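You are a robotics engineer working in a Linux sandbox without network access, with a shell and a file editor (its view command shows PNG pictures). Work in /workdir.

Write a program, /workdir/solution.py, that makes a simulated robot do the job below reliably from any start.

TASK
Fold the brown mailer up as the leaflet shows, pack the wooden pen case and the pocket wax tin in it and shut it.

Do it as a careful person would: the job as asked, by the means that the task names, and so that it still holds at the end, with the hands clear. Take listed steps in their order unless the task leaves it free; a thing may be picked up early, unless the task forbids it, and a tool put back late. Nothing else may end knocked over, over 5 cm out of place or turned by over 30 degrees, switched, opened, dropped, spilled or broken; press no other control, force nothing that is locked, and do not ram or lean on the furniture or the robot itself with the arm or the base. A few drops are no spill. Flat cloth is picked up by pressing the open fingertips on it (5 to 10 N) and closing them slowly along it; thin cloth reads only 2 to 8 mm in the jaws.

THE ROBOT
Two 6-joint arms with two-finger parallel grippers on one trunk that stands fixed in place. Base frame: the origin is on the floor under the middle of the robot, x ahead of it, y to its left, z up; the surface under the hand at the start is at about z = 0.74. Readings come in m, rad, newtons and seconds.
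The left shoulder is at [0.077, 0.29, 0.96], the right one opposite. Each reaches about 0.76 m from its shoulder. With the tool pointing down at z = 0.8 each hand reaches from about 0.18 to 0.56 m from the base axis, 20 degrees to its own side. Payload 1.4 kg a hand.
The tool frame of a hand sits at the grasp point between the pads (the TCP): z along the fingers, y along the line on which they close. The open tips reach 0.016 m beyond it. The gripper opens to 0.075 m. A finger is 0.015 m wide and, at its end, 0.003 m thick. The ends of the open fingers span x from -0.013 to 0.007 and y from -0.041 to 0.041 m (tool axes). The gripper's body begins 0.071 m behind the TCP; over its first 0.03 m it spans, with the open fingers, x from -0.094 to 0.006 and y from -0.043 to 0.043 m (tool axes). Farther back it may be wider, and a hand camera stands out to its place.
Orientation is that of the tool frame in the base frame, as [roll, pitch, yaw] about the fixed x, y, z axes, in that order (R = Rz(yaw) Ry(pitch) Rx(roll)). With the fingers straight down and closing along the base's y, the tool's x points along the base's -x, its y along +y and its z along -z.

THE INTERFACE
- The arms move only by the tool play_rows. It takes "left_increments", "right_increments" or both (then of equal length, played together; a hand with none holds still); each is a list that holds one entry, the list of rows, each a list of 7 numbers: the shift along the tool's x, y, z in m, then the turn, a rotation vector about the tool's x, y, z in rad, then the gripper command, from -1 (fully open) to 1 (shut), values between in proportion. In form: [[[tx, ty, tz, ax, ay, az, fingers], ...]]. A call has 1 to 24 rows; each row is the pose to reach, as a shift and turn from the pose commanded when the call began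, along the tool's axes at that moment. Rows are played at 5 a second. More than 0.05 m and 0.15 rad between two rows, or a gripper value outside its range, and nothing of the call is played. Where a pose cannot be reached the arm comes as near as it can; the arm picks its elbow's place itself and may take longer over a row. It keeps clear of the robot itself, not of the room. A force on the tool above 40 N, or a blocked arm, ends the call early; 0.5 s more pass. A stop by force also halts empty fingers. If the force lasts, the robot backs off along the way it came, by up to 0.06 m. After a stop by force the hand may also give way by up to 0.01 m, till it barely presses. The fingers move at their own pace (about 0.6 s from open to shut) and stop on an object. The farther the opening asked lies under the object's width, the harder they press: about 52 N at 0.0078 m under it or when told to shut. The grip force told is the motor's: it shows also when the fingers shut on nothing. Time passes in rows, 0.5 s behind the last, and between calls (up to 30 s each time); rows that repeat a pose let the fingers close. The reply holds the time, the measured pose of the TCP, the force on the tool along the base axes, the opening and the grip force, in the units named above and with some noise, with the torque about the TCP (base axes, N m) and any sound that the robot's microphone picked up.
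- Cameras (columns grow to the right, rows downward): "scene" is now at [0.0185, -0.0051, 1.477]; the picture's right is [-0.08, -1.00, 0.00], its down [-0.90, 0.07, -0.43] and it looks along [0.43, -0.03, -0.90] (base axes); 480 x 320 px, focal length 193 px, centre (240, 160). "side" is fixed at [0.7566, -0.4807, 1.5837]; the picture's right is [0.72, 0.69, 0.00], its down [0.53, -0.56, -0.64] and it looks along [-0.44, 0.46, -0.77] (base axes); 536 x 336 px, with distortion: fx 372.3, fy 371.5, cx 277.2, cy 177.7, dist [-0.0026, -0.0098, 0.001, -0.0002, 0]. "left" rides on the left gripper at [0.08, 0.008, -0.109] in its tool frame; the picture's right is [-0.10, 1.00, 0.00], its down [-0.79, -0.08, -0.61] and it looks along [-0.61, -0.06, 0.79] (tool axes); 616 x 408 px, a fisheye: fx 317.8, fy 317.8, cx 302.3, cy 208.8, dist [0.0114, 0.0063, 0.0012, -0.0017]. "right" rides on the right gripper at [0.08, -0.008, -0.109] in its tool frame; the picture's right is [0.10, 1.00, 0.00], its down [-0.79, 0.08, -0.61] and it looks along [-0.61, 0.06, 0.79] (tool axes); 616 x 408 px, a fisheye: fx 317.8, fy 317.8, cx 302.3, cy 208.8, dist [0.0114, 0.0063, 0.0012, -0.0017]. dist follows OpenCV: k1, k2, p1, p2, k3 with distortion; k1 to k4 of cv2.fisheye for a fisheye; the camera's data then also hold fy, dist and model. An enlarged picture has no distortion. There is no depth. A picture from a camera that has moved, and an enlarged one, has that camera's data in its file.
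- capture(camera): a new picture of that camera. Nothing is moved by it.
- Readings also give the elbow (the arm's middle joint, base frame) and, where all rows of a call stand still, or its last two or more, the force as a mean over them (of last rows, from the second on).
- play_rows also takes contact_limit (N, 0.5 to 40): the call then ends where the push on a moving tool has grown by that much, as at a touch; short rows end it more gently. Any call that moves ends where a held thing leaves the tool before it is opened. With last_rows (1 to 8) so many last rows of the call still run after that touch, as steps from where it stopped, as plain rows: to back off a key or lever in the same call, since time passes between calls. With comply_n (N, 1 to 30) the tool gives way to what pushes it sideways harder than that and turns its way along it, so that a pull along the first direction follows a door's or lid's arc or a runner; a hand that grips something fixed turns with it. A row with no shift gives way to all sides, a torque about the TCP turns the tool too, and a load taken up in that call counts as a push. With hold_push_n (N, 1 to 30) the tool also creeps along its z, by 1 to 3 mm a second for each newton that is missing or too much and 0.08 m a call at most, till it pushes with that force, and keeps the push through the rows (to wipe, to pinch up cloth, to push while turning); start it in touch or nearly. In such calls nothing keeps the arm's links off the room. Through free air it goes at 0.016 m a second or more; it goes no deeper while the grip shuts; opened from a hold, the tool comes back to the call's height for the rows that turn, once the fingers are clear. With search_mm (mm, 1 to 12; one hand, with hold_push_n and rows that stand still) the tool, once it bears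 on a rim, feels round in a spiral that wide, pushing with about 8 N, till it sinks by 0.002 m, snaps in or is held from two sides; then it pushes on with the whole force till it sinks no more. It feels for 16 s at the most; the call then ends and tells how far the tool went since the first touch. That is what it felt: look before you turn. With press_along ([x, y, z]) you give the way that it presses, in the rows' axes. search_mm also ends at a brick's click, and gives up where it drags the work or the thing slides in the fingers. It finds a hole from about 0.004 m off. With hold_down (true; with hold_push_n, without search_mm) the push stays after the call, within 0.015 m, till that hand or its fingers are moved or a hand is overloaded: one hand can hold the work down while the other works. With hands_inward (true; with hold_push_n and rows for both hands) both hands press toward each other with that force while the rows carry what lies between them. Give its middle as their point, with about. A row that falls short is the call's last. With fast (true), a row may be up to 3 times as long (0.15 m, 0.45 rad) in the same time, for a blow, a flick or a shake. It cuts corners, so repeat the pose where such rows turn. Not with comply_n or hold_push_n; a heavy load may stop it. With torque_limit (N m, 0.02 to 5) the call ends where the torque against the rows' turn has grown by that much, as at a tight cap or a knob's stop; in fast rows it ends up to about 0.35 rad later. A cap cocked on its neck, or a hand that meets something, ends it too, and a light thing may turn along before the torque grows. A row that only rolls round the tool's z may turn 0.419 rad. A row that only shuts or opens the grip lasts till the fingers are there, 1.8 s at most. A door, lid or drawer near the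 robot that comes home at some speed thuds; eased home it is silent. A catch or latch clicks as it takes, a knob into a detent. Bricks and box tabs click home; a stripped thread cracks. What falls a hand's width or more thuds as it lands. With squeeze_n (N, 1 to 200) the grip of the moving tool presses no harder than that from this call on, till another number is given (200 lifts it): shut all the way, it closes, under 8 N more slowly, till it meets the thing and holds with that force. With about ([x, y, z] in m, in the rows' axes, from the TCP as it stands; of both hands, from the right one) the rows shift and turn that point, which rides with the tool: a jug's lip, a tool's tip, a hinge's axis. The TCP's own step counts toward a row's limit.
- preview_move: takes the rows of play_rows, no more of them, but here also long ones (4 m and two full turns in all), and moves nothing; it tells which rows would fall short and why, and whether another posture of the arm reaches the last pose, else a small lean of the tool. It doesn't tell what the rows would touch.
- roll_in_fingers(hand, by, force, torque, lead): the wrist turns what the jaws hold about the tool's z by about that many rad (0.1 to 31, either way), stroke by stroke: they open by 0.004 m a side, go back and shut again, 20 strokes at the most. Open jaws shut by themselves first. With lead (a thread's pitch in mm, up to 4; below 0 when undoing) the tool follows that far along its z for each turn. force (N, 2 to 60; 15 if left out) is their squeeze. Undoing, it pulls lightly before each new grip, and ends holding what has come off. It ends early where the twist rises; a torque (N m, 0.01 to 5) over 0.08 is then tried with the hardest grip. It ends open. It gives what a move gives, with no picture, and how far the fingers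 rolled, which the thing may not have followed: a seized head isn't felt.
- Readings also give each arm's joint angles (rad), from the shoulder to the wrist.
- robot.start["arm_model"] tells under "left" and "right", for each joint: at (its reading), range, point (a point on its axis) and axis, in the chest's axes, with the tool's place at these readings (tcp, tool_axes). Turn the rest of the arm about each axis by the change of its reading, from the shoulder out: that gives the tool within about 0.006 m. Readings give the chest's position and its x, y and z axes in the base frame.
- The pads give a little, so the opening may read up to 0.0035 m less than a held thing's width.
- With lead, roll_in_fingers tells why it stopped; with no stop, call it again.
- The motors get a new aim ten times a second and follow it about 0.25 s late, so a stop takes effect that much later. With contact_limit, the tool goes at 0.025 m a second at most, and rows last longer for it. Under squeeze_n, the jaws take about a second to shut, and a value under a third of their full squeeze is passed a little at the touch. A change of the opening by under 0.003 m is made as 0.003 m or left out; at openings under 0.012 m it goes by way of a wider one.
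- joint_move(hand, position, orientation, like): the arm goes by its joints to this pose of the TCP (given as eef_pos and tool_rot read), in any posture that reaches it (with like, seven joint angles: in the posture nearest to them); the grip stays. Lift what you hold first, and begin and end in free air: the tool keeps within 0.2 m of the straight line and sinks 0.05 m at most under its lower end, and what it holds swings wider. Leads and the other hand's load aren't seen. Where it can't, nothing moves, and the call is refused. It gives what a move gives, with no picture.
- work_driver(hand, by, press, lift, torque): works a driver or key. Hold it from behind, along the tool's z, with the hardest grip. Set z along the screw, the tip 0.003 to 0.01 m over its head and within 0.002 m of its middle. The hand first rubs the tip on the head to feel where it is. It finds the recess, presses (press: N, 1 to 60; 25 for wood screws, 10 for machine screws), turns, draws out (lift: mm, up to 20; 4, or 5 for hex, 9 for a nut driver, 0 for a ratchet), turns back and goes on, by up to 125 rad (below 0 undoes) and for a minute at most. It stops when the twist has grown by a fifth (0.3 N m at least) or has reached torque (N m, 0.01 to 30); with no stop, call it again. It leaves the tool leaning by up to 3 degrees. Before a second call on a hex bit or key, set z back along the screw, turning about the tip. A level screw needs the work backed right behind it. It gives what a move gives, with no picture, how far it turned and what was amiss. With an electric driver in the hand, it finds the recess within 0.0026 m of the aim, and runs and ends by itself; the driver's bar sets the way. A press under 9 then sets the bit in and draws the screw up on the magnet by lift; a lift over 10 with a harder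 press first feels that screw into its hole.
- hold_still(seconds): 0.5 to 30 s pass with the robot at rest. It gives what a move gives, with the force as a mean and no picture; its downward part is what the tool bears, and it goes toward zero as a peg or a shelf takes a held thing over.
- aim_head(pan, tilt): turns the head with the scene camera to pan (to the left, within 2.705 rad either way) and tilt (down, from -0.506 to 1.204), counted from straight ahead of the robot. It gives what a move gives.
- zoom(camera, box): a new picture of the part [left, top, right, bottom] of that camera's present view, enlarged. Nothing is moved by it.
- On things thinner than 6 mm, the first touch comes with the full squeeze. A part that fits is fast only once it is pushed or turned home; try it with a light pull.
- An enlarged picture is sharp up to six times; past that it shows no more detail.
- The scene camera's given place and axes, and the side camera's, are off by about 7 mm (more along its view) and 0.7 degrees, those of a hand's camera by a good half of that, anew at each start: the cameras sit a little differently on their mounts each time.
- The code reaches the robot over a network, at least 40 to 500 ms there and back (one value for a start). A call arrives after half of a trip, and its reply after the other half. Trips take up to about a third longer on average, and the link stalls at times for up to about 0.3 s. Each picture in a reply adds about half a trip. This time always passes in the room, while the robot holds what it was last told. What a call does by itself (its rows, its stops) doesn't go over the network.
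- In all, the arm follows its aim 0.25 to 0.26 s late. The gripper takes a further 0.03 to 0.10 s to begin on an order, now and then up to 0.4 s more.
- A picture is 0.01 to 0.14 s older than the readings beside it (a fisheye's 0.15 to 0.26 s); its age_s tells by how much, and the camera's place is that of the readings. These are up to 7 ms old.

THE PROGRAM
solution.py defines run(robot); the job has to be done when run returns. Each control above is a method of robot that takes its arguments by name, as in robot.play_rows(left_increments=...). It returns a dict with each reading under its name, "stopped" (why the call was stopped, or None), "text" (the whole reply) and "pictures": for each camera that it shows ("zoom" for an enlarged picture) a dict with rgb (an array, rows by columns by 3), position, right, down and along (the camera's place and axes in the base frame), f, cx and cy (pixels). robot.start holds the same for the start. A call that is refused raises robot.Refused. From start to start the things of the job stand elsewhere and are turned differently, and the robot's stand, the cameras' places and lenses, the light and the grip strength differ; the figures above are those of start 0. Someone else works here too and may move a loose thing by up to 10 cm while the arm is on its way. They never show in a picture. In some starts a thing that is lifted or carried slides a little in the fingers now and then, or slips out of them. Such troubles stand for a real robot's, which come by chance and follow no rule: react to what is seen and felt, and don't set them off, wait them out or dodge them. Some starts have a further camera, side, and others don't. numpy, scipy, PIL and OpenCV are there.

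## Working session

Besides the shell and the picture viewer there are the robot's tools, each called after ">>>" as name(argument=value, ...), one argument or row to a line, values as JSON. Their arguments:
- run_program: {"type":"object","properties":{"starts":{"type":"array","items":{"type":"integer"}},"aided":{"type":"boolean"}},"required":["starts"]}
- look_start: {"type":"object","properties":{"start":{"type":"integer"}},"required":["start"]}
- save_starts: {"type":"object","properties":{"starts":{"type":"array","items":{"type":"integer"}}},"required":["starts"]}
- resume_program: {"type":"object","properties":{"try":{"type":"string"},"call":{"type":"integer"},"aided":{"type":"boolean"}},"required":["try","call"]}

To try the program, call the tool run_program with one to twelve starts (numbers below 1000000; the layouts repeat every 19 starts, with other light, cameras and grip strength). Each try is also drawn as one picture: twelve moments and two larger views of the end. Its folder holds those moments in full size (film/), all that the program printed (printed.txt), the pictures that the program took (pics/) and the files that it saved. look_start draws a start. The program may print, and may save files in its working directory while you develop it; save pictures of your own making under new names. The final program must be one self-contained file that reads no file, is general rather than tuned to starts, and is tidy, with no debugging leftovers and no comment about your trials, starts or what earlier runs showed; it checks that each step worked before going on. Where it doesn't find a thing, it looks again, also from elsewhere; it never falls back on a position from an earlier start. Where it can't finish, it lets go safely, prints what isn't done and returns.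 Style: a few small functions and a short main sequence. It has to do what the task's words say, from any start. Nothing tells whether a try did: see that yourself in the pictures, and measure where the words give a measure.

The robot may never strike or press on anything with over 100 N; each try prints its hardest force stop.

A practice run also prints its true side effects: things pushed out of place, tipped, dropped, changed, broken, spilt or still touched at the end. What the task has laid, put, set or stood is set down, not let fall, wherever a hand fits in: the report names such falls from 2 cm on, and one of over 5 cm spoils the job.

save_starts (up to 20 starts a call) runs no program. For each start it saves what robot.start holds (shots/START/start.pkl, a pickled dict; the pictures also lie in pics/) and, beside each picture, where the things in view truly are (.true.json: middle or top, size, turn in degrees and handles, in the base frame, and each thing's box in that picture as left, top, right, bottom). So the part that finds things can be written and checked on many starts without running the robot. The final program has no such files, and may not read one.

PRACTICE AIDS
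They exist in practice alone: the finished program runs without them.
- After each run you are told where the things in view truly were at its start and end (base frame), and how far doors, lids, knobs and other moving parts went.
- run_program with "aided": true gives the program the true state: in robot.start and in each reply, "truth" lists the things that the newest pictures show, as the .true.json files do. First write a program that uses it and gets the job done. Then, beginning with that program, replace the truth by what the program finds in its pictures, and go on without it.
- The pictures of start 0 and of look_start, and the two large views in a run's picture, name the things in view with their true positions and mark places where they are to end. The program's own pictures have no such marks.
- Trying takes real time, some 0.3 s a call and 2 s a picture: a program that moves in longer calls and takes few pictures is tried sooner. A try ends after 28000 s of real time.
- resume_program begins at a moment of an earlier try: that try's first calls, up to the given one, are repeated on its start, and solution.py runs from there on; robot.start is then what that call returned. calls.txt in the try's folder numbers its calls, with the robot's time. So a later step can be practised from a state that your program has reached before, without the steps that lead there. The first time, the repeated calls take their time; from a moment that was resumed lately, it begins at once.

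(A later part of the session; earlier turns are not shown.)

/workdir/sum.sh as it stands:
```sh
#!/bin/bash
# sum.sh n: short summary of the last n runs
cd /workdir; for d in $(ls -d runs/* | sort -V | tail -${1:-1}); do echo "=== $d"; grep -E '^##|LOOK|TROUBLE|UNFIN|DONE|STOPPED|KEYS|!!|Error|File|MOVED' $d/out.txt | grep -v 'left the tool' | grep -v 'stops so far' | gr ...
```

>>> run_program(
  starts=[25,27,30,32,33,34,36,37],
  aided=true,
)

```text
start 25: the program ran to its end; ended at 1378 s after 675 calls; force stops 0; side effects: none; picture: runs/083_start25/film.png
truly, at the start (base frame, m): brown mailer middle [0.279, 0.038, 0.741], turned -79.0 degrees; wooden pen case middle [0.428, -0.215, 0.749], turned 75.0 degrees; brown mailer inside top [0.283, 0.039, 0.743], turned -79.0 degrees; pocket wax tin middle [0.4, 0.462, 0.749], turned -120.0 degrees; brown mailer left back ear middle [0.339, 0.176, 0.741], turned to 0.0 degrees (shut 90.0, open 0.0); brown mailer right outer wall middle [0.305, -0.09, 0.741], turned to -0.0 degrees (shut 90.0, open 0.0); brown mailer right front ear middle [0.218, -0.099, 0.741], turned to -0.0 degrees (shut 90.0, open 0.0); brown mailer left wall top middle [0.246, 0.2, 0.741], turned to 0.0 degrees (shut 90.0, open 0.0); brown mailer left outer wall middle [0.253, 0.167, 0.741], turned to -0.0 degrees (shut 90.0, open 0.0); brown mailer front wall middle [0.193, 0.021, 0.741], turned to 0.0 degrees (shut 90.0, open 0.0); brown mailer right wall top middle [0.312, -0.124, 0.741], turned to 0.0 degrees (shut 90.0, open 0.0); brown mailer left lid wing middle [0.428, 0.183, 0.741], turned to 0.0 degrees (shut 90.0, open 0.0); brown mailer left inner wall middle [0.239, 0.233, 0.741], turned to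 0.0 degrees (shut 90.0, open 0.0); brown mailer right back ear middle [0.388, -0.065, 0.741], turned to 0.0 degrees (shut 90.0, open 0.0); brown mailer right inner wall middle [0.318, -0.156, 0.741], turned to 0.0 degrees (shut 90.0, open 0.0); brown mailer back wall middle [0.365, 0.056, 0.741], turned to -0.0 degrees (shut 90.0, open 0.0)
truly, at the end (base frame, m): brown mailer middle [0.385, -0.005, 0.741], turned -96.0 degrees; wooden pen case middle [0.415, -0.005, 0.752], turned 80.0 degrees; brown mailer inside top [0.389, -0.006, 0.743], turned -96.0 degrees; pocket wax tin middle [0.364, 0.009, 0.752], turned 173.0 degrees; brown mailer right wall top middle [0.374, -0.102, 0.802], turned to 92.5 degrees (shut 90.0, open 0.0); brown mailer right front ear middle [0.342, -0.099, 0.771], turned to 89.5 degrees (shut 90.0, open 0.0); brown mailer right outer wall middle [0.374, -0.106, 0.772], turned to 89.6 degrees (shut 90.0, open 0.0); brown mailer right inner wall middle [0.375, -0.099, 0.772], turned to 86.9 degrees (shut 90.0, open 0.0); brown mailer right lid wing middle [0.376, -0.092, 0.778], turned to 95.8 degrees (shut 90.0, open 0.0); brown mailer left wall top middle [0.396, 0.092, 0.803], turned to 87.9 degrees (shut 90.0, open 0.0); brown mailer right back ear middle [0.406, -0.106, 0.77], turned to 89.5 degrees (shut 90.0, open 0.0); brown mailer left front ear middle [0.363, 0.095, 0.771], turned to 89.5 degrees (shut 90.0, open 0.0); brown mailer left outer wall middle [0.396, 0.095, 0.772], turned to 89.5 degrees (shut 90.0, open 0.0); brown mailer left inner wall middle [0.395, 0.088, 0.773], turned to 91.4 degrees (shut 90.0, open 0.0); brown mailer left lid wing middle [0.395, 0.081, 0.778], turned to 95.8 degrees (shut 90.0, open 0.0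); brown mailer left back ear middle [0.427, 0.088, 0.77], turned to 89.5 degrees (shut 90.0, open 0.0)
truly, parts that move: brown mailer left back ear turns from 90 (shut) to 0 (open) degrees: 0 at the start, -27.3 to 149.9 on the way, 89.5 at the end; brown mailer right outer wall turns from 90 (shut) to 0 (open) degrees: -0 at the start, -0 to 90.4 on the way, 89.6 at the end; brown mailer right front ear turns from 90 (shut) to 0 (open) degrees: -0 at the start, -23.9 to 150.9 on the way, 89.5 at the end; brown mailer left wall top turns from 90 (shut) to 0 (open) degrees: 0 at the start, 0 to 97 on the way, 87.9 at the end; brown mailer left outer wall turns from 90 (shut) to 0 (open) degrees: -0 at the start, -0 to 90.4 on the way, 89.5 at the end; brown mailer front wall turns from 90 (shut) to 0 (open) degrees: 0 at the start, 0 to 144.9 on the way, 89.4 at the end; brown mailer right wall top turns from 90 (shut) to 0 (open) degrees: 0 at the start, 0 to 99.1 on the way, 92.5 at the end; brown mailer left lid wing turns from 90 (shut) to 0 (open) degrees: 0 at the start, -0.1 to 172 on the way, 95.8 at the end

start 27: the program ran to its end; ended at 1636 s after 853 calls; force stops 0; side effects: none; picture: runs/083_start27/film.png
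truly, at the start (base frame, m): brown mailer middle [0.314, -0.037, 0.741], turned -119.0 degrees; wooden pen case middle [0.581, -0.398, 0.749], turned -3.0 degrees; brown mailer inside top [0.318, -0.039, 0.743], turned -119.0 degrees; pocket wax tin middle [0.303, 0.249, 0.749], turned -26.0 degrees; brown mailer front wall middle [0.238, 0.006, 0.741], turned to 0.0 degrees (shut 90.0, open 0.0); brown mailer left front ear middle [0.299, 0.113, 0.741], turned to -0.0 degrees (shut 90.0, open 0.0); brown mailer left outer wall middle [0.379, 0.078, 0.741], turned to -0.0 degrees (shut 90.0, open 0.0); brown mailer left wall top middle [0.395, 0.107, 0.741], turned to 0.0 degrees (shut 90.0, open 0.0); brown mailer left inner wall middle [0.411, 0.136, 0.741], turned to 0.0 degrees (shut 90.0, open 0.0); brown mailer right front ear middle [0.179, -0.102, 0.741], turned to -0.0 degrees (shut 90.0, open 0.0); brown mailer left back ear middle [0.45, 0.028, 0.741], turned to 0.0 degrees (shut 90.0, open 0.0); brown mailer back wall middle [0.391, -0.08, 0.741], turned to -0.0 degrees (shut 90.0, open 0.0); brown mailer right outer wall middle [0.25, -0.152, 0.741], turned to -0.0 degrees (shut 90.0, open 0.0); brown mailer right wall top middle [0.233, -0.181, 0.741], turned to 0.0 degrees (shut 90.0, open 0.0); brown mailer right back ear middle [0.33, -0.186, 0.741], turned to 0.0 degrees (shut 90.0, open 0.0); brown mailer left lid wing middle [0.522, -0.025, 0.741], turned to 0.0 degrees (shut 90.0, open 0.0)
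truly, at the end (base frame, m): brown mailer middle [0.412, 0.012, 0.741], turned -89.0 degrees; wooden pen case middle [0.439, 0.013, 0.752], turned 92.0 degrees; brown mailer inside top [0.416, 0.012, 0.743], turned -89.0 degrees; pocket wax tin middle [0.382, 0.012, 0.752], turned -28.0 degrees; brown mailer left wall top middle [0.411, 0.11, 0.802], turned to 92.0 degrees (shut 90.0, open 0.0); brown mailer left front ear middle [0.378, 0.109, 0.771], turned to 89.5 degrees (shut 90.0, open 0.0); brown mailer right wall top middle [0.413, -0.086, 0.803], turned to 87.5 degrees (shut 90.0, open 0.0); brown mailer right front ear middle [0.38, -0.086, 0.771], turned to 89.5 degrees (shut 90.0, open 0.0); brown mailer left outer wall middle [0.411, 0.113, 0.772], turned to 89.5 degrees (shut 90.0, open 0.0); brown mailer right outer wall middle [0.413, -0.089, 0.772], turned to 89.5 degrees (shut 90.0, open 0.0); brown mailer left inner wall middle [0.411, 0.106, 0.772], turned to 87.4 degrees (shut 90.0, open 0.0); brown mailer left lid wing middle [0.41, 0.097, 0.787], turned to 100.7 degrees (shut 90.0, open 0.0); brown mailer right lid wing middle [0.412, -0.076, 0.787], turned to 94.9 degrees (shut 90.0, open 0.0); brown mailer right inner wall middle [0.413, -0.082, 0.773], turned to 91.8 degrees (shut 90.0, open 0.0); brown mailer left back ear middle [0.443, 0.11, 0.771], turned to 89.5 degrees (shut 90.0, open 0.0); brown mailer right back ear middle [0.445, -0.085, 0.771], turned to 89.5 degrees (shut 90.0, open 0.0)
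truly, parts that move: brown mailer front wall turns from 90 (shut) to 0 (open) degrees: 0 at the start, 0 to 146.4 on the way, 89.1 at the end; brown mailer left front ear turns from 90 (shut) to 0 (open) degrees: -0 at the start, -27.9 to 150.2 on the way, 89.5 at the end; brown mailer left outer wall turns from 90 (shut) to 0 (open) degrees: -0 at the start, -0 to 90.5 on the way, 89.5 at the end; brown mailer left wall top turns from 90 (shut) to 0 (open) degrees: 0 at the start, 0 to 94.9 on the way, 92 at the end; brown mailer left inner wall turns from 90 (shut) to 0 (open) degrees: 0 at the start, 0 to 111.3 on the way, 87.4 at the end; brown mailer right front ear turns from 90 (shut) to 0 (open) degrees: -0 at the start, -27.9 to 152.2 on the way, 89.5 at the end; brown mailer left back ear turns from 90 (shut) to 0 (open) degrees: 0 at the start, -13.9 to 150.7 on the way, 89.5 at the end; brown mailer back wall turns from 90 (shut) to 0 (open) degrees: -0 at the start, -0 to 141.4 on the way, 89.3 at the end

start 30: the program ran to its end; ended at 1256 s after 682 calls; force stops 1, the hardest at 40 N; side effects: none; picture: runs/083_start30/film.png
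truly, at the start (base frame, m): brown mailer middle [0.319, -0.072, 0.741], turned -118.0 degrees; wooden pen case middle [0.482, -0.352, 0.749], turned 95.0 degrees; brown mailer inside top [0.322, -0.074, 0.743], turned -118.0 degrees; pocket wax tin middle [0.524, 0.225, 0.749], turned -117.0 degrees; brown mailer right inner wall middle [0.226, -0.248, 0.741], turned to 0.0 degrees (shut 90.0, open 0.0); brown mailer right lid wing middle [0.422, -0.253, 0.741], turned to 0.0 degrees (shut 90.0, open 0.0); brown mailer right back ear middle [0.338, -0.221, 0.741], turned to 0.0 degrees (shut 90.0, open 0.0); brown mailer right wall top middle [0.242, -0.219, 0.741], turned to 0.0 degrees (shut 90.0, open 0.0); brown mailer right outer wall middle [0.258, -0.189, 0.741], turned to -0.0 degrees (shut 90.0, open 0.0); brown mailer left inner wall middle [0.411, 0.104, 0.741], turned to 0.0 degrees (shut 90.0, open 0.0)
truly, at the end (base frame, m): brown mailer middle [0.383, 0.011, 0.741], turned -90.0 degrees; wooden pen case middle [0.41, 0.014, 0.752], turned -87.0 degrees; brown mailer inside top [0.387, 0.011, 0.743], turned -90.0 degrees; pocket wax tin middle [0.361, 0.005, 0.752], turned 169.0 degrees; brown mailer left wall top middle [0.383, 0.109, 0.803], turned to 87.2 degrees (shut 90.0, open 0.0); brown mailer left front ear middle [0.35, 0.109, 0.771], turned to 89.5 degrees (shut 90.0, open 0.0); brown mailer right wall top middle [0.384, -0.086, 0.802], turned to 92.3 degrees (shut 90.0, open 0.0); brown mailer left outer wall middle [0.383, 0.112, 0.772], turned to 89.6 degrees (shut 90.0, open 0.0); brown mailer right outer wall middle [0.384, -0.09, 0.772], turned to 89.6 degrees (shut 90.0, open 0.0); brown mailer left inner wall middle [0.383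, 0.105, 0.773], turned to 92.1 degrees (shut 90.0, open 0.0); brown mailer left lid wing middle [0.384, 0.099, 0.778], turned to 95.3 degrees (shut 90.0, open 0.0); brown mailer right inner wall middle [0.384, -0.083, 0.772], turned to 87.0 degrees (shut 90.0, open 0.0); brown mailer left back ear middle [0.414, 0.109, 0.77], turned to 89.5 degrees (shut 90.0, open 0.0); brown mailer right lid wing middle [0.385, -0.074, 0.778], turned to 100.4 degrees (shut 90.0, open 0.0); brown mailer right back ear middle [0.416, -0.086, 0.77], turned to 89.5 degrees (shut 90.0, open 0.0)
truly, parts that move: brown mailer right inner wall turns from 90 (shut) to 0 (open) degrees: 0 at the start, 0 to 110.8 on the way, 87 at the end; brown mailer right lid wing turns from 90 (shut) to 0 (open) degrees: 0 at the start, 0 to 172 on the way, 100.4 at the end; brown mailer right back ear turns from 90 (shut) to 0 (open) degrees: 0 at the start, -23.5 to 152.4 on the way, 89.5 at the end; brown mailer right wall top turns from 90 (shut) to 0 (open) degrees: 0 at the start, 0 to 99.4 on the way, 92.3 at the end; brown mailer right outer wall turns from 90 (shut) to 0 (open) degrees: -0 at the start, -0 to 90.4 on the way, 89.6 at the end; brown mailer left inner wall turns from 90 (shut) to 0 (open) degrees: 0 at the start, 0 to 109.8 on the way, 92.1 at the end; brown mailer right front ear turns from 90 (shut) to 0 (open) degrees: -0 at the start, -23.3 to 154.4 on the way, 89.5 at the end; brown mailer back wall turns from 90 (shut) to 0 (open) degrees: -0 at the start, -0.1 to 145 on the way, 90.9 at the end

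start 32: the program ran to its end; ended at 1546 s after 703 calls; force stops 0; side effects: none; picture: runs/083_start32/film.png
truly, at the start (base frame, m): brown mailer middle [0.351, -0.037, 0.741], turned -113.0 degrees; wooden pen case middle [0.497, -0.336, 0.749], turned -144.0 degrees; brown mailer inside top [0.355, -0.039, 0.743], turned -113.0 degrees; pocket wax tin middle [0.355, 0.334, 0.749], turned 133.0 degrees; brown mailer left front ear middle [0.321, 0.11, 0.741], turned to -0.0 degrees (shut 90.0, open 0.0); brown mailer left outer wall middle [0.404, 0.083, 0.741], turned to -0.0 degrees (shut 90.0, open 0.0); brown mailer left wall top middle [0.417, 0.115, 0.741], turned to 0.0 degrees (shut 90.0, open 0.0); brown mailer left inner wall middle [0.431, 0.145, 0.741], turned to 0.0 degrees (shut 90.0, open 0.0); brown mailer front wall middle [0.271, -0.002, 0.741], turned to 0.0 degrees (shut 90.0, open 0.0); brown mailer left back ear middle [0.48, 0.041, 0.741], turned to 0.0 degrees (shut 90.0, open 0.0); brown mailer back wall middle [0.432, -0.072, 0.741], turned to -0.0 degrees (shut 90.0, open 0.0); brown mailer right front ear middle [0.223, -0.115, 0.741], turned to -0.0 degrees (shut 90.0, open 0.0); brown mailer left lid wing middle [0.557, -0.004, 0.741], turned to 0.0 degrees (shut 90.0, open 0.0); brown mailer right outer wall middle [0.299, -0.158, 0.741], turned to -0.0 degrees (shut 90.0, open 0.0); brown mailer lid middle [0.512, -0.107, 0.741], turned to -0.0 degrees (shut 90.0, open 0.0); brown mailer right wall top middle [0.286, -0.189, 0.741], turned to 0.0 degrees (shut 90.0, open 0.0)
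truly, at the end (base frame, m): brown mailer middle [0.43, -0.003, 0.741], turned -96.0 degrees; wooden pen case middle [0.46, -0.001, 0.752], turned -93.0 degrees; brown mailer inside top [0.434, -0.003, 0.743], turned -96.0 degrees; pocket wax tin middle [0.408, -0.001, 0.752], turned -42.0 degrees; brown mailer right lid wing middle [0.49, -0.121, 0.857], turned to 0.0 degrees (shut 90.0, open 0.0); brown mailer right wall top middle [0.42, -0.1, 0.802], turned to 92.2 degrees (shut 90.0, open 0.0); brown mailer right front ear middle [0.388, -0.096, 0.771], turned to 89.5 degrees (shut 90.0, open 0.0); brown mailer right outer wall middle [0.42, -0.103, 0.772], turned to 89.6 degrees (shut 90.0, open 0.0); brown mailer right inner wall middle [0.42, -0.096, 0.772], turned to 87.1 degrees (shut 90.0, open 0.0); brown mailer left front ear middle [0.408, 0.098, 0.771], turned to 89.5 degrees (shut 90.0, open 0.0); brown mailer left wall top middle [0.44, 0.095, 0.802], turned to 92.5 degrees (shut 90.0, open 0.0); brown mailer left lid wing middle [0.506, 0.101, 0.859], turned to 19.0 degrees (shut 90.0, open 0.0); brown mailer left outer wall middle [0.44, 0.098, 0.772], turned to 89.6 degrees (shut 90.0, open 0.0); brown mailer left inner wall middle [0.439, 0.091, 0.772], turned to 86.8 degrees (shut 90.0, open 0.0); brown mailer left back ear middle [0.471, 0.091, 0.77], turned to 89.5 degrees (shut 90.0, open 0.0)
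truly, parts that move: brown mailer left front ear turns from 90 (shut) to 0 (open) degrees: -0 at the start, -23.1 to 148.8 on the way, 89.5 at the end; brown mailer left outer wall turns from 90 (shut) to 0 (open) degrees: -0 at the start, -0 to 90.5 on the way, 89.6 at the end; brown mailer left wall top turns from 90 (shut) to 0 (open) degrees: 0 at the start, 0 to 95.1 on the way, 92.5 at the end; brown mailer left inner wall turns from 90 (shut) to 0 (open) degrees: 0 at the start, 0 to 110.7 on the way, 86.8 at the end; brown mailer front wall turns from 90 (shut) to 0 (open) degrees: 0 at the start, 0 to 144.5 on the way, 89.3 at the end; brown mailer left back ear turns from 90 (shut) to 0 (open) degrees: 0 at the start, -20.2 to 151.1 on the way, 89.5 at the end; brown mailer back wall turns from 90 (shut) to 0 (open) degrees: -0 at the start, -0 to 143.7 on the way, 90.8 at the end; brown mailer right front ear turns from 90 (shut) to 0 (open) degrees: -0 at the start, -23.1 to 152.8 on the way, 89.5 at the end

start 33: the program ran to its end; ended at 1300 s after 691 calls; force stops 1, the hardest at 56 N; side effects: none; picture: runs/083_start33/film.png
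truly, at the start (base frame, m): brown mailer middle [0.415, 0.169, 0.741], turned -99.0 degrees; wooden pen case middle [0.546, -0.199, 0.749], turned 156.0 degrees; brown mailer inside top [0.419, 0.168, 0.743], turned -99.0 degrees; pocket wax tin middle [0.476, 0.464, 0.749], turned 130.0 degrees; brown mailer left inner wall middle [0.447, 0.365, 0.741], turned to 0.0 degrees (shut 90.0, open 0.0); brown mailer left front ear middle [0.349, 0.304, 0.741], turned to -0.0 degrees (shut 90.0, open 0.0); brown mailer left wall top middle [0.441, 0.332, 0.741], turned to 0.0 degrees (shut 90.0, open 0.0); brown mailer left outer wall middle [0.436, 0.298, 0.741], turned to -0.0 degrees (shut 90.0, open 0.0); brown mailer right inner wall middle [0.383, -0.028, 0.741], turned to 0.0 degrees (shut 90.0, open 0.0)
truly, at the end (base frame, m): brown mailer middle [0.404, 0.009, 0.741], turned -90.0 degrees; wooden pen case middle [0.44, -0.433, 0.749], turned -177.0 degrees; brown mailer inside top [0.408, 0.009, 0.743], turned -90.0 degrees; pocket wax tin middle [0.476, 0.464, 0.749], turned 130.0 degrees; brown mailer right inner wall middle [0.403, -0.19, 0.742], turned to 0.3 degrees (shut 90.0, open 0.0); brown mailer left wall top middle [0.404, 0.147, 0.793], turned to 28.1 degrees (shut 90.0, open 0.0); brown mailer right wall top middle [0.403, -0.156, 0.742], turned to 0.3 degrees (shut 90.0, open 0.0); brown mailer left inner wall middle [0.404, 0.121, 0.81], turned to 72.9 degrees (shut 90.0, open 0.0); brown mailer left outer wall middle [0.404, 0.128, 0.766], turned to 52.4 degrees (shut 90.0, open 0.0); brown mailer left front ear middle [0.37, 0.108, 0.773], turned to 87.3 degrees (shut 90.0, open 0.0); brown mailer right outer wall middle [0.404,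 -0.123, 0.742], turned to 0.2 degrees (shut 90.0, open 0.0); brown mailer right front ear middle [0.369, -0.09, 0.773], turned to 86.0 degrees (shut 90.0, open 0.0); brown mailer left lid wing middle [0.489, 0.121, 0.856], turned to 1.4 degrees (shut 90.0, open 0.0); brown mailer right lid wing middle [0.49, -0.103, 0.855], turned to -0.0 degrees (shut 90.0, open 0.0); brown mailer left back ear middle [0.441, 0.108, 0.775], turned to 86.9 degrees (shut 90.0, open 0.0); brown mailer right back ear middle [0.441, -0.089, 0.775], turned to 89.4 degrees (shut 90.0, open 0.0)
truly, parts that move: brown mailer left inner wall turns from 90 (shut) to 0 (open) degrees: 0 at the start, 0 to 123.6 on the way, 72.9 at the end; brown mailer left front ear turns from 90 (shut) to 0 (open) degrees: -0 at the start, -27.6 to 151.2 on the way, 87.3 at the end; brown mailer left wall top turns from 90 (shut) to 0 (open) degrees: 0 at the start, 0 to 77.5 on the way, 28.1 at the end; brown mailer left outer wall turns from 90 (shut) to 0 (open) degrees: -0 at the start, -0 to 90.5 on the way, 52.4 at the end; brown mailer right inner wall turns from 90 (shut) to 0 (open) degrees: 0 at the start, -0.1 to 0.3 on the way, 0.3 at the end; brown mailer front wall turns from 90 (shut) to 0 (open) degrees: 0 at the start, 0 to 146.4 on the way, 85.6 at the end; brown mailer left back ear turns from 90 (shut) to 0 (open) degrees: 0 at the start, -16.5 to 150.6 on the way, 86.9 at the end; brown mailer back wall turns from 90 (shut) to 0 (open) degrees: -0 at the start, -0.1 to 142 on the way, 80.1 at the end

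start 34: the program ran to its end; ended at 1505 s after 648 calls; force stops 0; side effects: none; picture: runs/083_start34/film.png
truly, at the start (base frame, m): brown mailer middle [0.35, 0.056, 0.741], turned -104.0 degrees; wooden pen case middle [0.527, -0.205, 0.749], turned 79.0 degrees; brown mailer inside top [0.353, 0.055, 0.743], turned -104.0 degrees; pocket wax tin middle [0.469, 0.436, 0.749], turned -19.0 degrees; brown mailer left inner wall middle [0.396, 0.249, 0.741], turned to 0.0 degrees (shut 90.0, open 0.0); brown mailer right inner wall middle [0.303, -0.137, 0.741], turned to 0.0 degrees (shut 90.0, open 0.0); brown mailer left front ear middle [0.294, 0.196, 0.741], turned to -0.0 degrees (shut 90.0, open 0.0); brown mailer left wall top middle [0.388, 0.217, 0.741], turned to 0.0 degrees (shut 90.0, open 0.0); brown mailer right wall top middle [0.311, -0.105, 0.741], turned to 0.0 degrees (shut 90.0, open 0.0); brown mailer left outer wall middle [0.38, 0.184, 0.741], turned to -0.0 degrees (shut 90.0, open 0.0); brown mailer right back ear middle [0.405, -0.084, 0.741], turned to 0.0 degrees (shut 90.0, open 0.0); brown mailer right lid wing middle [0.493, -0.094, 0.741], turned to 0.0 degrees (shut 90.0, open 0.0)
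truly, at the end (base frame, m): brown mailer middle [0.388, -0.011, 0.741], turned -94.0 degrees; wooden pen case middle [0.426, -0.004, 0.752], turned 86.0 degrees; brown mailer inside top [0.392, -0.011, 0.743], turned -94.0 degrees; pocket wax tin middle [0.361, -0.004, 0.752], turned -51.0 degrees; brown mailer right wall top middle [0.381, -0.108, 0.802], turned to 92.5 degrees (shut 90.0, open 0.0); brown mailer left wall top middle [0.395, 0.086, 0.803], turned to 88.2 degrees (shut 90.0, open 0.0); brown mailer left front ear middle [0.363, 0.089, 0.771], turned to 89.5 degrees (shut 90.0, open 0.0); brown mailer right front ear middle [0.349, -0.106, 0.771], turned to 89.5 degrees (shut 90.0, open 0.0); brown mailer right outer wall middle [0.381, -0.112, 0.772], turned to 89.6 degrees (shut 90.0, open 0.0); brown mailer left outer wall middle [0.395, 0.09, 0.772], turned to 89.6 degrees (shut 90.0, open 0.0); brown mailer right inner wall middle [0.381, -0.105, 0.772], turned to 86.8 degrees (shut 90.0, open 0.0); brown mailer left inner wall middle [0.395, 0.083, 0.773], turned to 91.1 degrees (shut 90.0, open 0.0); brown mailer right lid wing middle [0.382, -0.097, 0.78], turned to 97.6 degrees (shut 90.0, open 0.0); brown mailer left lid wing middle [0.394, 0.071, 0.781], turned to 109.8 degrees (shut 90.0, open 0.0); brown mailer right back ear middle [0.412, -0.111, 0.77], turned to 89.5 degrees (shut 90.0, open 0.0); brown mailer left back ear middle [0.427, 0.084, 0.77], turned to 89.5 degrees (shut 90.0, open 0.0)
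truly, parts that move: brown mailer left inner wall turns from 90 (shut) to 0 (open) degrees: 0 at the start, 0 to 111 on the way, 91.1 at the end; brown mailer right inner wall turns from 90 (shut) to 0 (open) degrees: 0 at the start, 0 to 110.2 on the way, 86.8 at the end; brown mailer left front ear turns from 90 (shut) to 0 (open) degrees: -0 at the start, -26.2 to 151.4 on the way, 89.5 at the end; brown mailer left wall top turns from 90 (shut) to 0 (open) degrees: 0 at the start, 0 to 98 on the way, 88.2 at the end; brown mailer right wall top turns from 90 (shut) to 0 (open) degrees: 0 at the start, 0 to 98.4 on the way, 92.5 at the end; brown mailer left outer wall turns from 90 (shut) to 0 (open) degrees: -0 at the start, -0 to 90.5 on the way, 89.6 at the end; brown mailer right back ear turns from 90 (shut) to 0 (open) degrees: 0 at the start, -27.8 to 152.6 on the way, 89.5 at the end; brown mailer right lid wing turns from 90 (shut) to 0 (open) degrees: 0 at the start, -0.1 to 172 on the way, 97.6 at the end

start 36: the program ran to its end; ended at 1467 s after 750 calls; force stops 0; side effects: none; picture: runs/083_start36/film.png
truly, at the start (base frame, m): brown mailer middle [0.389, 0.115, 0.741], turned -136.0 degrees; wooden pen case middle [0.376, -0.15, 0.749], turned 111.0 degrees; brown mailer inside top [0.391, 0.113, 0.743], turned -136.0 degrees; pocket wax tin middle [0.313, 0.411, 0.749], turned 109.0 degrees; brown mailer right wall top middle [0.27, 0.0, 0.741], turned to 0.0 degrees (shut 90.0, open 0.0); brown mailer right inner wall middle [0.246, -0.023, 0.741], turned to 0.0 degrees (shut 90.0, open 0.0); brown mailer right outer wall middle [0.294, 0.024, 0.741], turned to -0.0 degrees (shut 90.0, open 0.0);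 brown mailer front wall middle [0.328, 0.179, 0.741], turned to 0.0 degrees (shut 90.0, open 0.0); brown mailer right back ear middle [0.36, -0.032, 0.741], turned to 0.0 degrees (shut 90.0, open 0.0); brown mailer right front ear middle [0.24, 0.092, 0.741], turned to -0.0 degrees (shut 90.0, open 0.0); brown mailer left front ear middle [0.417, 0.263, 0.741], turned to -0.0 degrees (shut 90.0, open 0.0); brown mailer right lid wing middle [0.43, -0.088, 0.741], turned to 0.0 degrees (shut 90.0, open 0.0); brown mailer back wall middle [0.45, 0.052, 0.741], turned to -0.0 degrees (shut 90.0, open 0.0); brown mailer left outer wall middle [0.483, 0.207, 0.741], turned to -0.0 degrees (shut 90.0, open 0.0); brown mailer left wall top middle [0.507, 0.23, 0.741], turned to 0.0 degrees (shut 90.0, open 0.0); brown mailer left inner wall middle [0.531, 0.253, 0.741], turned to 0.0 degrees (shut 90.0, open 0.0)
truly, at the end (base frame, m): brown mailer middle [0.391, 0.014, 0.741], turned -91.0 degrees; wooden pen case middle [0.428, 0.012, 0.752], turned 89.0 degrees; brown mailer inside top [0.395, 0.014, 0.743], turned -91.0 degrees; pocket wax tin middle [0.37, 0.017, 0.752], turned -78.0 degrees; brown mailer left wall top middle [0.393, 0.112, 0.802], turned to 91.9 degrees (shut 90.0, open 0.0); brown mailer left front ear middle [0.36, 0.112, 0.771], turned to 89.5 degrees (shut 90.0, open 0.0); brown mailer right wall top middle [0.389, -0.083, 0.802], turned to 92.4 degrees (shut 90.0, open 0.0); brown mailer left outer wall middle [0.393, 0.115, 0.772], turned to 89.6 degrees (shut 90.0, open 0.0); brown mailer right front ear middle [0.357, -0.083, 0.771], turned to 89.5 degrees (shut 90.0, open 0.0); brown mailer right outer wall middle [0.389, -0.087, 0.772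], turned to 89.6 degrees (shut 90.0, open 0.0); brown mailer left inner wall middle [0.392, 0.108, 0.772], turned to 87.5 degrees (shut 90.0, open 0.0); brown mailer left lid wing middle [0.392, 0.1, 0.779], turned to 100.5 degrees (shut 90.0, open 0.0); brown mailer right inner wall middle [0.389, -0.08, 0.772], turned to 86.9 degrees (shut 90.0, open 0.0); brown mailer right lid wing middle [0.389, -0.073, 0.779], turned to 94.8 degrees (shut 90.0, open 0.0); brown mailer left back ear middle [0.424, 0.111, 0.77], turned to 89.5 degrees (shut 90.0, open 0.0); brown mailer right back ear middle [0.42, -0.084, 0.77], turned to 89.5 degrees (shut 90.0, open 0.0)
truly, parts that move: brown mailer right wall top turns from 90 (shut) to 0 (open) degrees: 0 at the start, 0 to 98.9 on the way, 92.4 at the end; brown mailer right inner wall turns from 90 (shut) to 0 (open) degrees: 0 at the start, 0 to 109 on the way, 86.9 at the end; brown mailer right outer wall turns from 90 (shut) to 0 (open) degrees: -0 at the start, -0 to 90.4 on the way, 89.6 at the end; brown mailer front wall turns from 90 (shut) to 0 (open) degrees: 0 at the start, 0 to 147.9 on the way, 89.1 at the end; brown mailer right back ear turns from 90 (shut) to 0 (open) degrees: 0 at the start, -17.7 to 152.9 on the way, 89.5 at the end; brown mailer right front ear turns from 90 (shut) to 0 (open) degrees: -0 at the start, -32.4 to 150.1 on the way, 89.5 at the end; brown mailer left front ear turns from 90 (shut) to 0 (open) degrees: -0 at the start, -32.4 to 150 on the way, 89.5 at the end; brown mailer right lid wing turns from 90 (shut) to 0 (open) degrees: 0 at the start, 0 to 172 on the way, 94.8 at the end

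start 37: the program ran to its end; ended at 1461 s after 695 calls; force stops 0; side effects: none; picture: runs/083_start37/film.png
truly, at the start (base frame, m): brown mailer middle [0.333, 0.007, 0.741], turned -122.0 degrees; wooden pen case middle [0.516, -0.309, 0.749], turned 93.0 degrees; brown mailer inside top [0.336, 0.005, 0.743], turned -122.0 degrees; pocket wax tin middle [0.429, 0.295, 0.749], turned -140.0 degrees; brown mailer right outer wall middle [0.264, -0.105, 0.741], turned to -0.0 degrees (shut 90.0, open 0.0); brown mailer left front ear middle [0.323, 0.157, 0.741], turned to -0.0 degrees (shut 90.0, open 0.0); brown mailer right wall top middle [0.246, -0.134, 0.741], turned to 0.0 degrees (shut 90.0, open 0.0); brown mailer right inner wall middle [0.229, -0.162, 0.741], turned to 0.0 degrees (shut 90.0, open 0.0); brown mailer right front ear middle [0.195, -0.052, 0.741], turned to -0.0 degrees (shut 90.0, open 0.0); brown mailer front wall middle [0.258, 0.053, 0.741], turned to 0.0 degrees (shut 90.0, open 0.0); brown mailer right back ear middle [0.342, -0.143, 0.741], turned to 0.0 degrees (shut 90.0, open 0.0); brown mailer left outer wall middle [0.402, 0.119, 0.741], turned to -0.0 degrees (shut 90.0, open 0.0); brown mailer left wall top middle [0.419, 0.148, 0.741], turned to 0.0 degrees (shut 90.0, open 0.0); brown mailer left inner wall middle [0.437, 0.176, 0.741], turned to 0.0 degrees (shut 90.0, open 0.0); brown mailer back wall middle [0.408, -0.039, 0.741], turned to -0.0 degrees (shut 90.0, open 0.0); brown mailer left back ear middle [0.471, 0.066, 0.741], turned to 0.0 degrees (shut 90.0, open 0.0)
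truly, at the end (base frame, m): brown mailer middle [0.409, 0.013, 0.741], turned -94.0 degrees; wooden pen case middle [0.44, 0.017, 0.752], turned -93.0 degrees; brown mailer inside top [0.413, 0.013, 0.743], turned -94.0 degrees; pocket wax tin middle [0.392, 0.015, 0.752], turned 140.0 degrees; brown mailer left wall top middle [0.417, 0.111, 0.802], turned to 92.6 degrees (shut 90.0, open 0.0); brown mailer left front ear middle [0.384, 0.113, 0.771], turned to 89.5 degrees (shut 90.0, open 0.0); brown mailer right wall top middle [0.402, -0.084, 0.802], turned to 92.6 degrees (shut 90.0, open 0.0); brown mailer left outer wall middle [0.417, 0.114, 0.772], turned to 89.6 degrees (shut 90.0, open 0.0); brown mailer left inner wall middle [0.416, 0.107, 0.772], turned to 86.8 degrees (shut 90.0, open 0.0); brown mailer right outer wall middle [0.402, -0.087, 0.772], turned to 89.6 degrees (shut 90.0, open 0.0); brown mailer left lid wing middle [0.417, 0.1, 0.778], turned to 96.2 degrees (shut 90.0, open 0.0); brown mailer right inner wall middle [0.403, -0.08, 0.772], turned to 86.7 degrees (shut 90.0, open 0.0); brown mailer right lid wing middle [0.404, -0.074, 0.778], turned to 96.0 degrees (shut 90.0, open 0.0); brown mailer left back ear middle [0.448, 0.108, 0.77], turned to 89.5 degrees (shut 90.0, open 0.0); brown mailer right back ear middle [0.434, -0.086, 0.77], turned to 89.5 degrees (shut 90.0, open 0.0)
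truly, parts that move: brown mailer right outer wall turns from 90 (shut) to 0 (open) degrees: -0 at the start, -0 to 90.4 on the way, 89.6 at the end; brown mailer left front ear turns from 90 (shut) to 0 (open) degrees: -0 at the start, -27.9 to 149.6 on the way, 89.5 at the end; brown mailer right wall top turns from 90 (shut) to 0 (open) degrees: 0 at the start, 0 to 99.6 on the way, 92.6 at the end; brown mailer right inner wall turns from 90 (shut) to 0 (open) degrees: 0 at the start, 0 to 107.8 on the way, 86.7 at the end; brown mailer right front ear turns from 90 (shut) to 0 (open) degrees: -0 at the start, -27.9 to 153.2 on the way, 89.5 at the end; brown mailer front wall turns from 90 (shut) to 0 (open) degrees: 0 at the start, 0 to 146.3 on the way, 89.4 at the end; brown mailer right back ear turns from 90 (shut) to 0 (open) degrees: 0 at the start, -21.5 to 151.3 on the way, 89.5 at the end; brown mailer left outer wall turns from 90 (shut) to 0 (open) degrees: -0 at the start, -0 to 90.5 on the way, 89.6 at the end
```

```bash
cd /workdir && ./sum.sh 8
```

```text
=== runs/083_start25
setting the pen case aside @49 TROUBLE the pen case is not in the jaws -> setting the pen case aside @70 -> moving @93 ->box-51,-4,-19 moving @113 ->box-2,+23,-16 moving @130 ->box+3,+5,-3 lifting the tuck @147 ->tuck21 lifting the front @163 ->front13 front wall @179 ->front87 back wall @207 ->front69 back81 lid-5/-10 moving @235 ->front84 lbe-14 moving @247 ->box+3,+5,-0 left ears @257 ->front74 back67 lfe86 lbe87 right ears @284 ->rfe86 rbe91 left side wall @314 ->front84 lo14 left side wall @328 click, click ->back86 lo89 lt86 li101 left side wall @369 ->li19 right side wall @380 ->ro9/14 rt7 right side wall @394 click, click ->ro89 rt101 right side wall @430 ->ri12 packing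 the pen case @445 458 KEYS {'the right forearm leant on something, up to 5 N': ''} ->lid-8 box+4,+5,+3 making room for the tin @471 ->box-1,+8,-1 making room for the tin @486 ->box-4,+11,-4 moving @504 -> packing the tin @515 -> tuck @541 ->lid-15/-19 tuck62/66 left wing @565 577 !! left hand out of reach, (row 21: the arm would meet the other arm; short by 0.005 m and 0.105 rad) TROUBLE a pose was out of reach 580 !! left hand out of reach, (row 1: the arm would meet the other arm; short by 0.023 m and 0.035 rad) 581 STOPPED row 1 (left hand): the arm was blocked (arm near the other arm) 584 !! left hand out of reach, (row 1: the arm would meet the other arm; short by 0.024 m and 0.017 rad) 587 !! right hand out of reach, (row 1: the arm would meet the other arm; short by 0.013 m and 0.017 rad) 590 !! left hand out of reach, (row 1: the arm would meet the other arm; short by 0.017 m and 0.017 rad) ->lw51 box+107,-20,+14 moving @594 ->box+5,+3,-1 left wing @604 ->lw96 right wing @624 636 !! right hand out of reach, (row 21: the arm would meet the other arm; short by 0.004 m and 0.087 rad) ->rw97 shutting the lid @656 ->lid92 tuck89 box-0,-11,-3 DONE 

=== runs/083_start27
setting the pen case aside @49 -> setting the tin aside @78 TROUBLE the tin is no longer where it was -> setting the tin aside @92 -> moving @120 ->box+47,+21,+16 moving @141 ->box+4,+6,+2 lifting the tuck @158 ->tuck14/18 lifting the front @177 ->front14 front wall @193 ->front89 back wall @221 ->front71 back82 lid-9 q88 moving @248 ->front85 moving @260 -> left ears @271 ->front75 back69 lfe86 lbe88 right ears @301 ->rfe88 rbe90 left side wall @329 ->front84 lo11 lt4 box-3,+6,-0 left side wall @343 click, click ->back89 lo89 lt104 left side wall @388 ->lt95 right side wall @400 409 !! right hand out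 of reach, (row 1: the arm can't take that pose from this posture; short by 0.0 m and 0.087 rad) ->ro7/14 rt12 right side wall @414 click, click ->ro88 rt102 right side wall @449 ->rt97 ri4 packing the pen case @463 478 KEYS {'the right forearm leant on something, up to 5 N': ''} ->lid-5 tuck14 making room for the tin @492 ->box-3,+21,-4 moving @506 ->box-3,+5,+1 making room for the tin @516 518 KEYS {'the right forearm leant on something, up to 6 N': ''} 520 KEYS {'the right forearm leant on something, up to 7 N': ''} -> making room for the tin @529 ->box-1,+11,-1 making room for the tin @544 ->box-2,+17,-3 moving @559 ->box-3,+4,+0 making room for the tin @570 579 STOPPED row 3 (right hand): the arm was blocked (forearm on something outside) ->tuck28 packing the tin @590 -> tuck @621 ->lid-16 tuck63/67 left wing @648 ->lid-23 lw79 left wing @680 ->lw98/101 right wing @703 714 !! right hand out of reach, (row 20: the arm would meet the other arm; short by 0.004 m and 0.07 rad) 719 !! right hand out of reach, (row 20: joint 4 at its end (1 is at the shoulder); short by 0.005 m and 0.035 rad) 727 !! right hand out of reach, (row 5: joint 4 at its end (1 is at the shoulder); short by 0.011 m and 0.017 rad) ->lid-16 rw57 box-6,+9,+3 right wing @734 ->rw29 box-0,+6,+2 moving @757 -> right wing @768 ->rw27/22 box-3,+7,+0 right wing @800 ->lid-20/-23 rw96 box+1,+7,+2 shutting the lid @832 ->lid84 tuck88/94 q89 box-1,-5,-2 DONE 

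=== runs/083_start30
setting the pen case aside @49 TROUBLE the pen case is no longer where it was -> setting the pen case aside @63 -> setting the tin aside @91 -> moving @118 ->box+38,+2,+12 moving @138 ->box+4,+6,+3 lifting the tuck @155 ->tuck13/18 lifting the front @174 186 STOPPED row 12 (left hand): 40 N ->front17 front wall @193 ->front86 back wall @220 ->front69 back83 lid-10 q84 moving @251 ->front83 back79 lfe-8 moving @263 ->box-2,+6,+1 left ears @273 ->front72 back70 lfe86 lbe87 right ears @304 ->rfe90 rbe89 left side wall @331 ->front83 lo13 left side wall @345 click, click ->back89 lo89 lt48 li66 left side wall @384 ->lt108 li1 right side wall @396 ->ro10/14 rt6 right side wall @410 433 !! left hand out of reach, (row 1: the arm can't take that pose from this posture; short by 0.0 m and 0.07 rad) click, click ->ro87 rt102 box-3,-12,+2 right side wall @449 ->rt98 ri5 packing the pen case @462 ->box+2,+7,+2 making room for the tin @492 ->box-2,+12,-3 packing the tin @510 -> tuck @542 ->lid-18 tuck65/68 box-6,-1,+1 left wing @567 ->lw95 right wing @599 ->rw78 box+0,+5,-1 right wing @632 ->rw97 moving @653 ->box-3,+6,+1 shutting the lid @664 ->lid92 tuck89 q88 box-1,-5,-2 DONE 

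=== runs/083_start32
setting the pen case aside @49 -> setting the tin aside @76 -> moving @102 ->box+36,+4,+14 moving @122 ->box+6,+9,+5 lifting the tuck @139 ->tuck12/17 lifting the front @158 ->front19 front wall @175 ->front87 back wall @204 ->front73 back81 lid-8 q89 moving @230 ->front84 back77 lfe-8 moving @244 ->lbe-5 left ears @255 ->front74 back68 lfe84 lbe89 right ears @281 ->rfe90 rbe91 left side wall @308 ->front84 lo12 box-3,+6,-1 left side wall @322 click, click ->back88 lo89 lt19 li96 left side wall @364 ->lt20 li94 right side wall @376 ->ro9/14 rt10 right side wall @390 click, click ->ro89 rt102 box-4,-8,+1 right side wall @424 ->rt102 ri0 packing the pen case @439 -> making room for the tin @469 ->box-1,+8,-2 packing the tin @487 -> tuck @517 ->lid-18 tuck65 left wing @544 555 !! left hand out of reach, (row 22: the arm would meet the other arm; short by 0.004 m and 0.07 rad) 560 !! left hand out of reach, (row 19: joint 4 at its end (1 is at the shoulder); short by 0.007 m and 0.035 rad) ->lid-13/-18 lw23 left wing @575 587 !! left hand out of reach, (row 15: the arm would meet the other arm; short by 0.003 m and 0.052 rad) 592 !! left hand out of reach, (row 20: joint 4 at its end (1 is at the shoulder); short by 0.007 m and 0.035 rad) -> left wing @607 619 !! left hand out of reach, (row 15: the arm would meet the other arm; short by 0.004 m and 0.07 rad) 624 !! left hand out of reach, (row 19: joint 4 at its end (1 is at the shoulder); short by 0.012 m and 0.052 rad) -> left wing @639 651 !! left hand out of reach, (row 15: the arm would meet the other arm; short by 0.004 m and 0.07 rad) 656 !! left hand out of reach, (row 20: joint 4 at its end (1 is at the shoulder); short by 0.012 m and 0.052 rad) -> left wing @671 683 !! left hand out of reach,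 (row 15: the arm would meet the other arm; short by 0.003 m and 0.07 rad) 688 !! left hand out of reach, (row 20: joint 4 at its end (1 is at the shoulder); short by 0.011 m and 0.07 rad) -> UNFINISHED the left wing 

=== runs/083_start33
setting the pen case aside @47 -> moving @75 ->box-29,+7,+14 moving @96 ->box-36,+14,+19 moving @113 ->box-13,+6,+8 moving @130 ->box-6,+4,+4 lifting the tuck @147 ->tuck12/18 lifting the front @163 ->front13 front wall @182 ->front87 back wall @210 ->front75 back79 lid-9 q88 moving @238 ->front85 back76 moving @251 -> left ears @262 ->front74 back67 lfe87 lbe87 right ears @293 ->back63 rfe87 rbe91 left side wall @321 ->front85 lo12 left side wall @335 ->back82 lo49 lt46 li66 left side wall @377 ->box-3,+8,-2 moving @420 -> left side wall @430 ->li61 box-4,+8,-2 left side wall @473 ->box-3,+6,-2 moving @516 -> left side wall @527 ->back82 box-4,+8,-2 left side wall @571 ->box-3,+7,-2 moving @612 -> left side wall @623 640 STOPPED row 15 (left hand): 56 N ->back83 left side wall @650 ->box-4,+6,-2 UNFINISHED the left side wall 

=== runs/083_start34
setting the pen case aside @49 -> moving @76 ->box-5,+5,+8 moving @97 ->box-1,+2,+6 lifting the tuck @114 ->tuck18 lifting the front @130 ->front14 box+2,-5,+1 front wall @146 ->front88 back wall @172 ->front73 back82 lid-12 q88 moving @198 ->front85 back79 lbe-11 moving @210 ->box-4,+5,+1 left ears @221 ->front75 back69 lfe88 lbe89 right ears @249 ->back65 rfe85 rbe90 left side wall @279 288 !! left hand out of reach, (row 1: the arm can't take that pose from this posture; short by 0.0 m and 0.07 rad) ->front85 lo11 left side wall @293 click, click ->back89 lo89 lt11 li17 left side wall @339 ->lt101 li7 right side wall @350 ->ro9/14 rt9 right side wall @364 click, click ->ro88 rt102 right side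 wall @400 ->rt102 ri1 packing the pen case @415 ->tuck13 making room for the tin @441 -> packing the tin @456 -> tuck @489 ->lid-19 tuck64/68 left wing @513 525 !! left hand out of reach, (row 21: the arm would meet the other arm; short by 0.004 m and 0.087 rad) 530 !! left hand out of reach, (row 19: joint 4 at its end (1 is at the shoulder); short by 0.006 m and 0.035 rad) 538 !! left hand out of reach, (row 4: joint 4 at its end (1 is at the shoulder); short by 0.006 m and 0.0 rad) ->lw54 box+10,+7,-1 left wing @545 ->lid-23 lw78 left wing @566 ->lw100 right wing @588 ->rw97 moving @618 ->box-3,+6,+0 shutting the lid @629 ->lid90 tuck90 q87 box+2,-6,-3 DONE 

=== runs/083_start36
setting the pen case aside @47 -> setting the tin aside @76 -> moving @96 ->box-12,+0,+8 moving @113 ->box-6,+2,+4 lifting the tuck @130 ->tuck13 lifting the front @146 ->front16 front wall @162 ->front88 back wall @191 ->front76 back82 lid-12 q88 moving @220 ->front86 back78 moving @232 ->box-6,+1,+0 left ears @243 ->front75 back67 lfe86 lbe87 right ears @271 ->rfe87 rbe90 left side wall @303 ->front85 lo13 left side wall @317 click, click ->back89 lo89 lt19 li6 left side wall @360 ->lt94 li13 right side wall @369 ->ro10 rt5 right side wall @383 click, click ->ro89 rt103 box-4,-4,+1 right side wall @417 ->rt27 ri81 packing the pen case @432 -> making room for the tin @464 ->box-1,+6,-1 packing the tin @480 -> tuck @510 ->lid-18 tuck63 left wing @535 547 !! left hand out of reach, (row 21: the arm would meet the other arm; short by 0.003 m and 0.052 rad) 552 !! left hand out of reach, (row 21: joint 4 at its end (1 is at the shoulder); short by 0.004 m and 0.035 rad) 561 !! left hand out of reach, (row 5: joint 4, 6 at its end (1 is at the shoulder); short by 0.006 m and 0.0 rad) ->lid-14/-18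 lw22 left wing @568 ->lid-22 lw76 left wing @601 ->lw98 right wing @623 ->lid-14/-18 rw30/24 box-3,+5,+2 moving @656 -> right wing @667 677 !! right hand out of reach, (row 14: the arm would meet the other arm; short by 0.004 m and 0.07 rad) 682 !! right hand out of reach, (row 22: joint 4, 6 at its end (1 is at the shoulder); short by 0.003 m and 0.035 rad) 691 !! right hand out of reach, (row 6: joint 6 at its end (1 is at the shoulder); short by 0.006 m and 0.017 rad) ->rw23/19 right wing @698 710 !! right hand out of reach, (row 14: the arm would meet the other arm; short by 0.003 m and 0.07 rad) ->lid-18 rw95 shutting the lid @731 ->lid91 tuck89 DONE 

=== runs/083_start37
setting the pen case aside @49 -> setting the tin aside @78 -> moving @104 ->box+18,+15,+11 moving @121 ->box+2,+6,+3 lifting the tuck @138 ->tuck16 lifting the front @154 ->front16 front wall @171 ->front88 back wall @200 ->front70 back84 lid-11 q90 moving @227 ->front85 box+2,+5,+1 moving @239 ->box-7,+5,+0 left ears @249 ->front75 back71 lfe87 lbe86 right ears @275 ->rfe90 rbe87 left side wall @304 ->front84 lo12 box-5,+6,+0 left side wall @318 click, click ->back91 lo89 lt23 li93 left side wall @362 ->lt96 li13 right side wall @374 ->front89 ro9/14 rt7 right side wall @388 click, click ->ro88 rt101 box-4,-6,+1 right side wall @426 ->rt100 ri0 packing the pen case @441 458 KEYS {'the right forearm leant on something, up to 5 N': ''} ->box+2,+6,+2 making room for the tin @470 ->box-3,+16,-3 moving @485 ->box-2,+7,+1 making room for the tin @496 500 KEYS {'the right forearm leant on something, up to 6 N': ''} 501 KEYS {'the right forearm leant on something, up to 7 N': ''} 504 STOPPED row 2 (right hand): the arm was blocked (forearm on something outside) ->tuck24 making room for the tin @512 ->box-2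,+8,-3 packing the tin @529 TROUBLE the tin is not in the jaws -> packing the tin @551 -> tuck @584 ->lid-16 tuck63/68 left wing @609 ->lw97 right wing @641 ->rw97 shutting the lid @675 ->lid92 tuck89 box+1,-7,-3 DONE 
```

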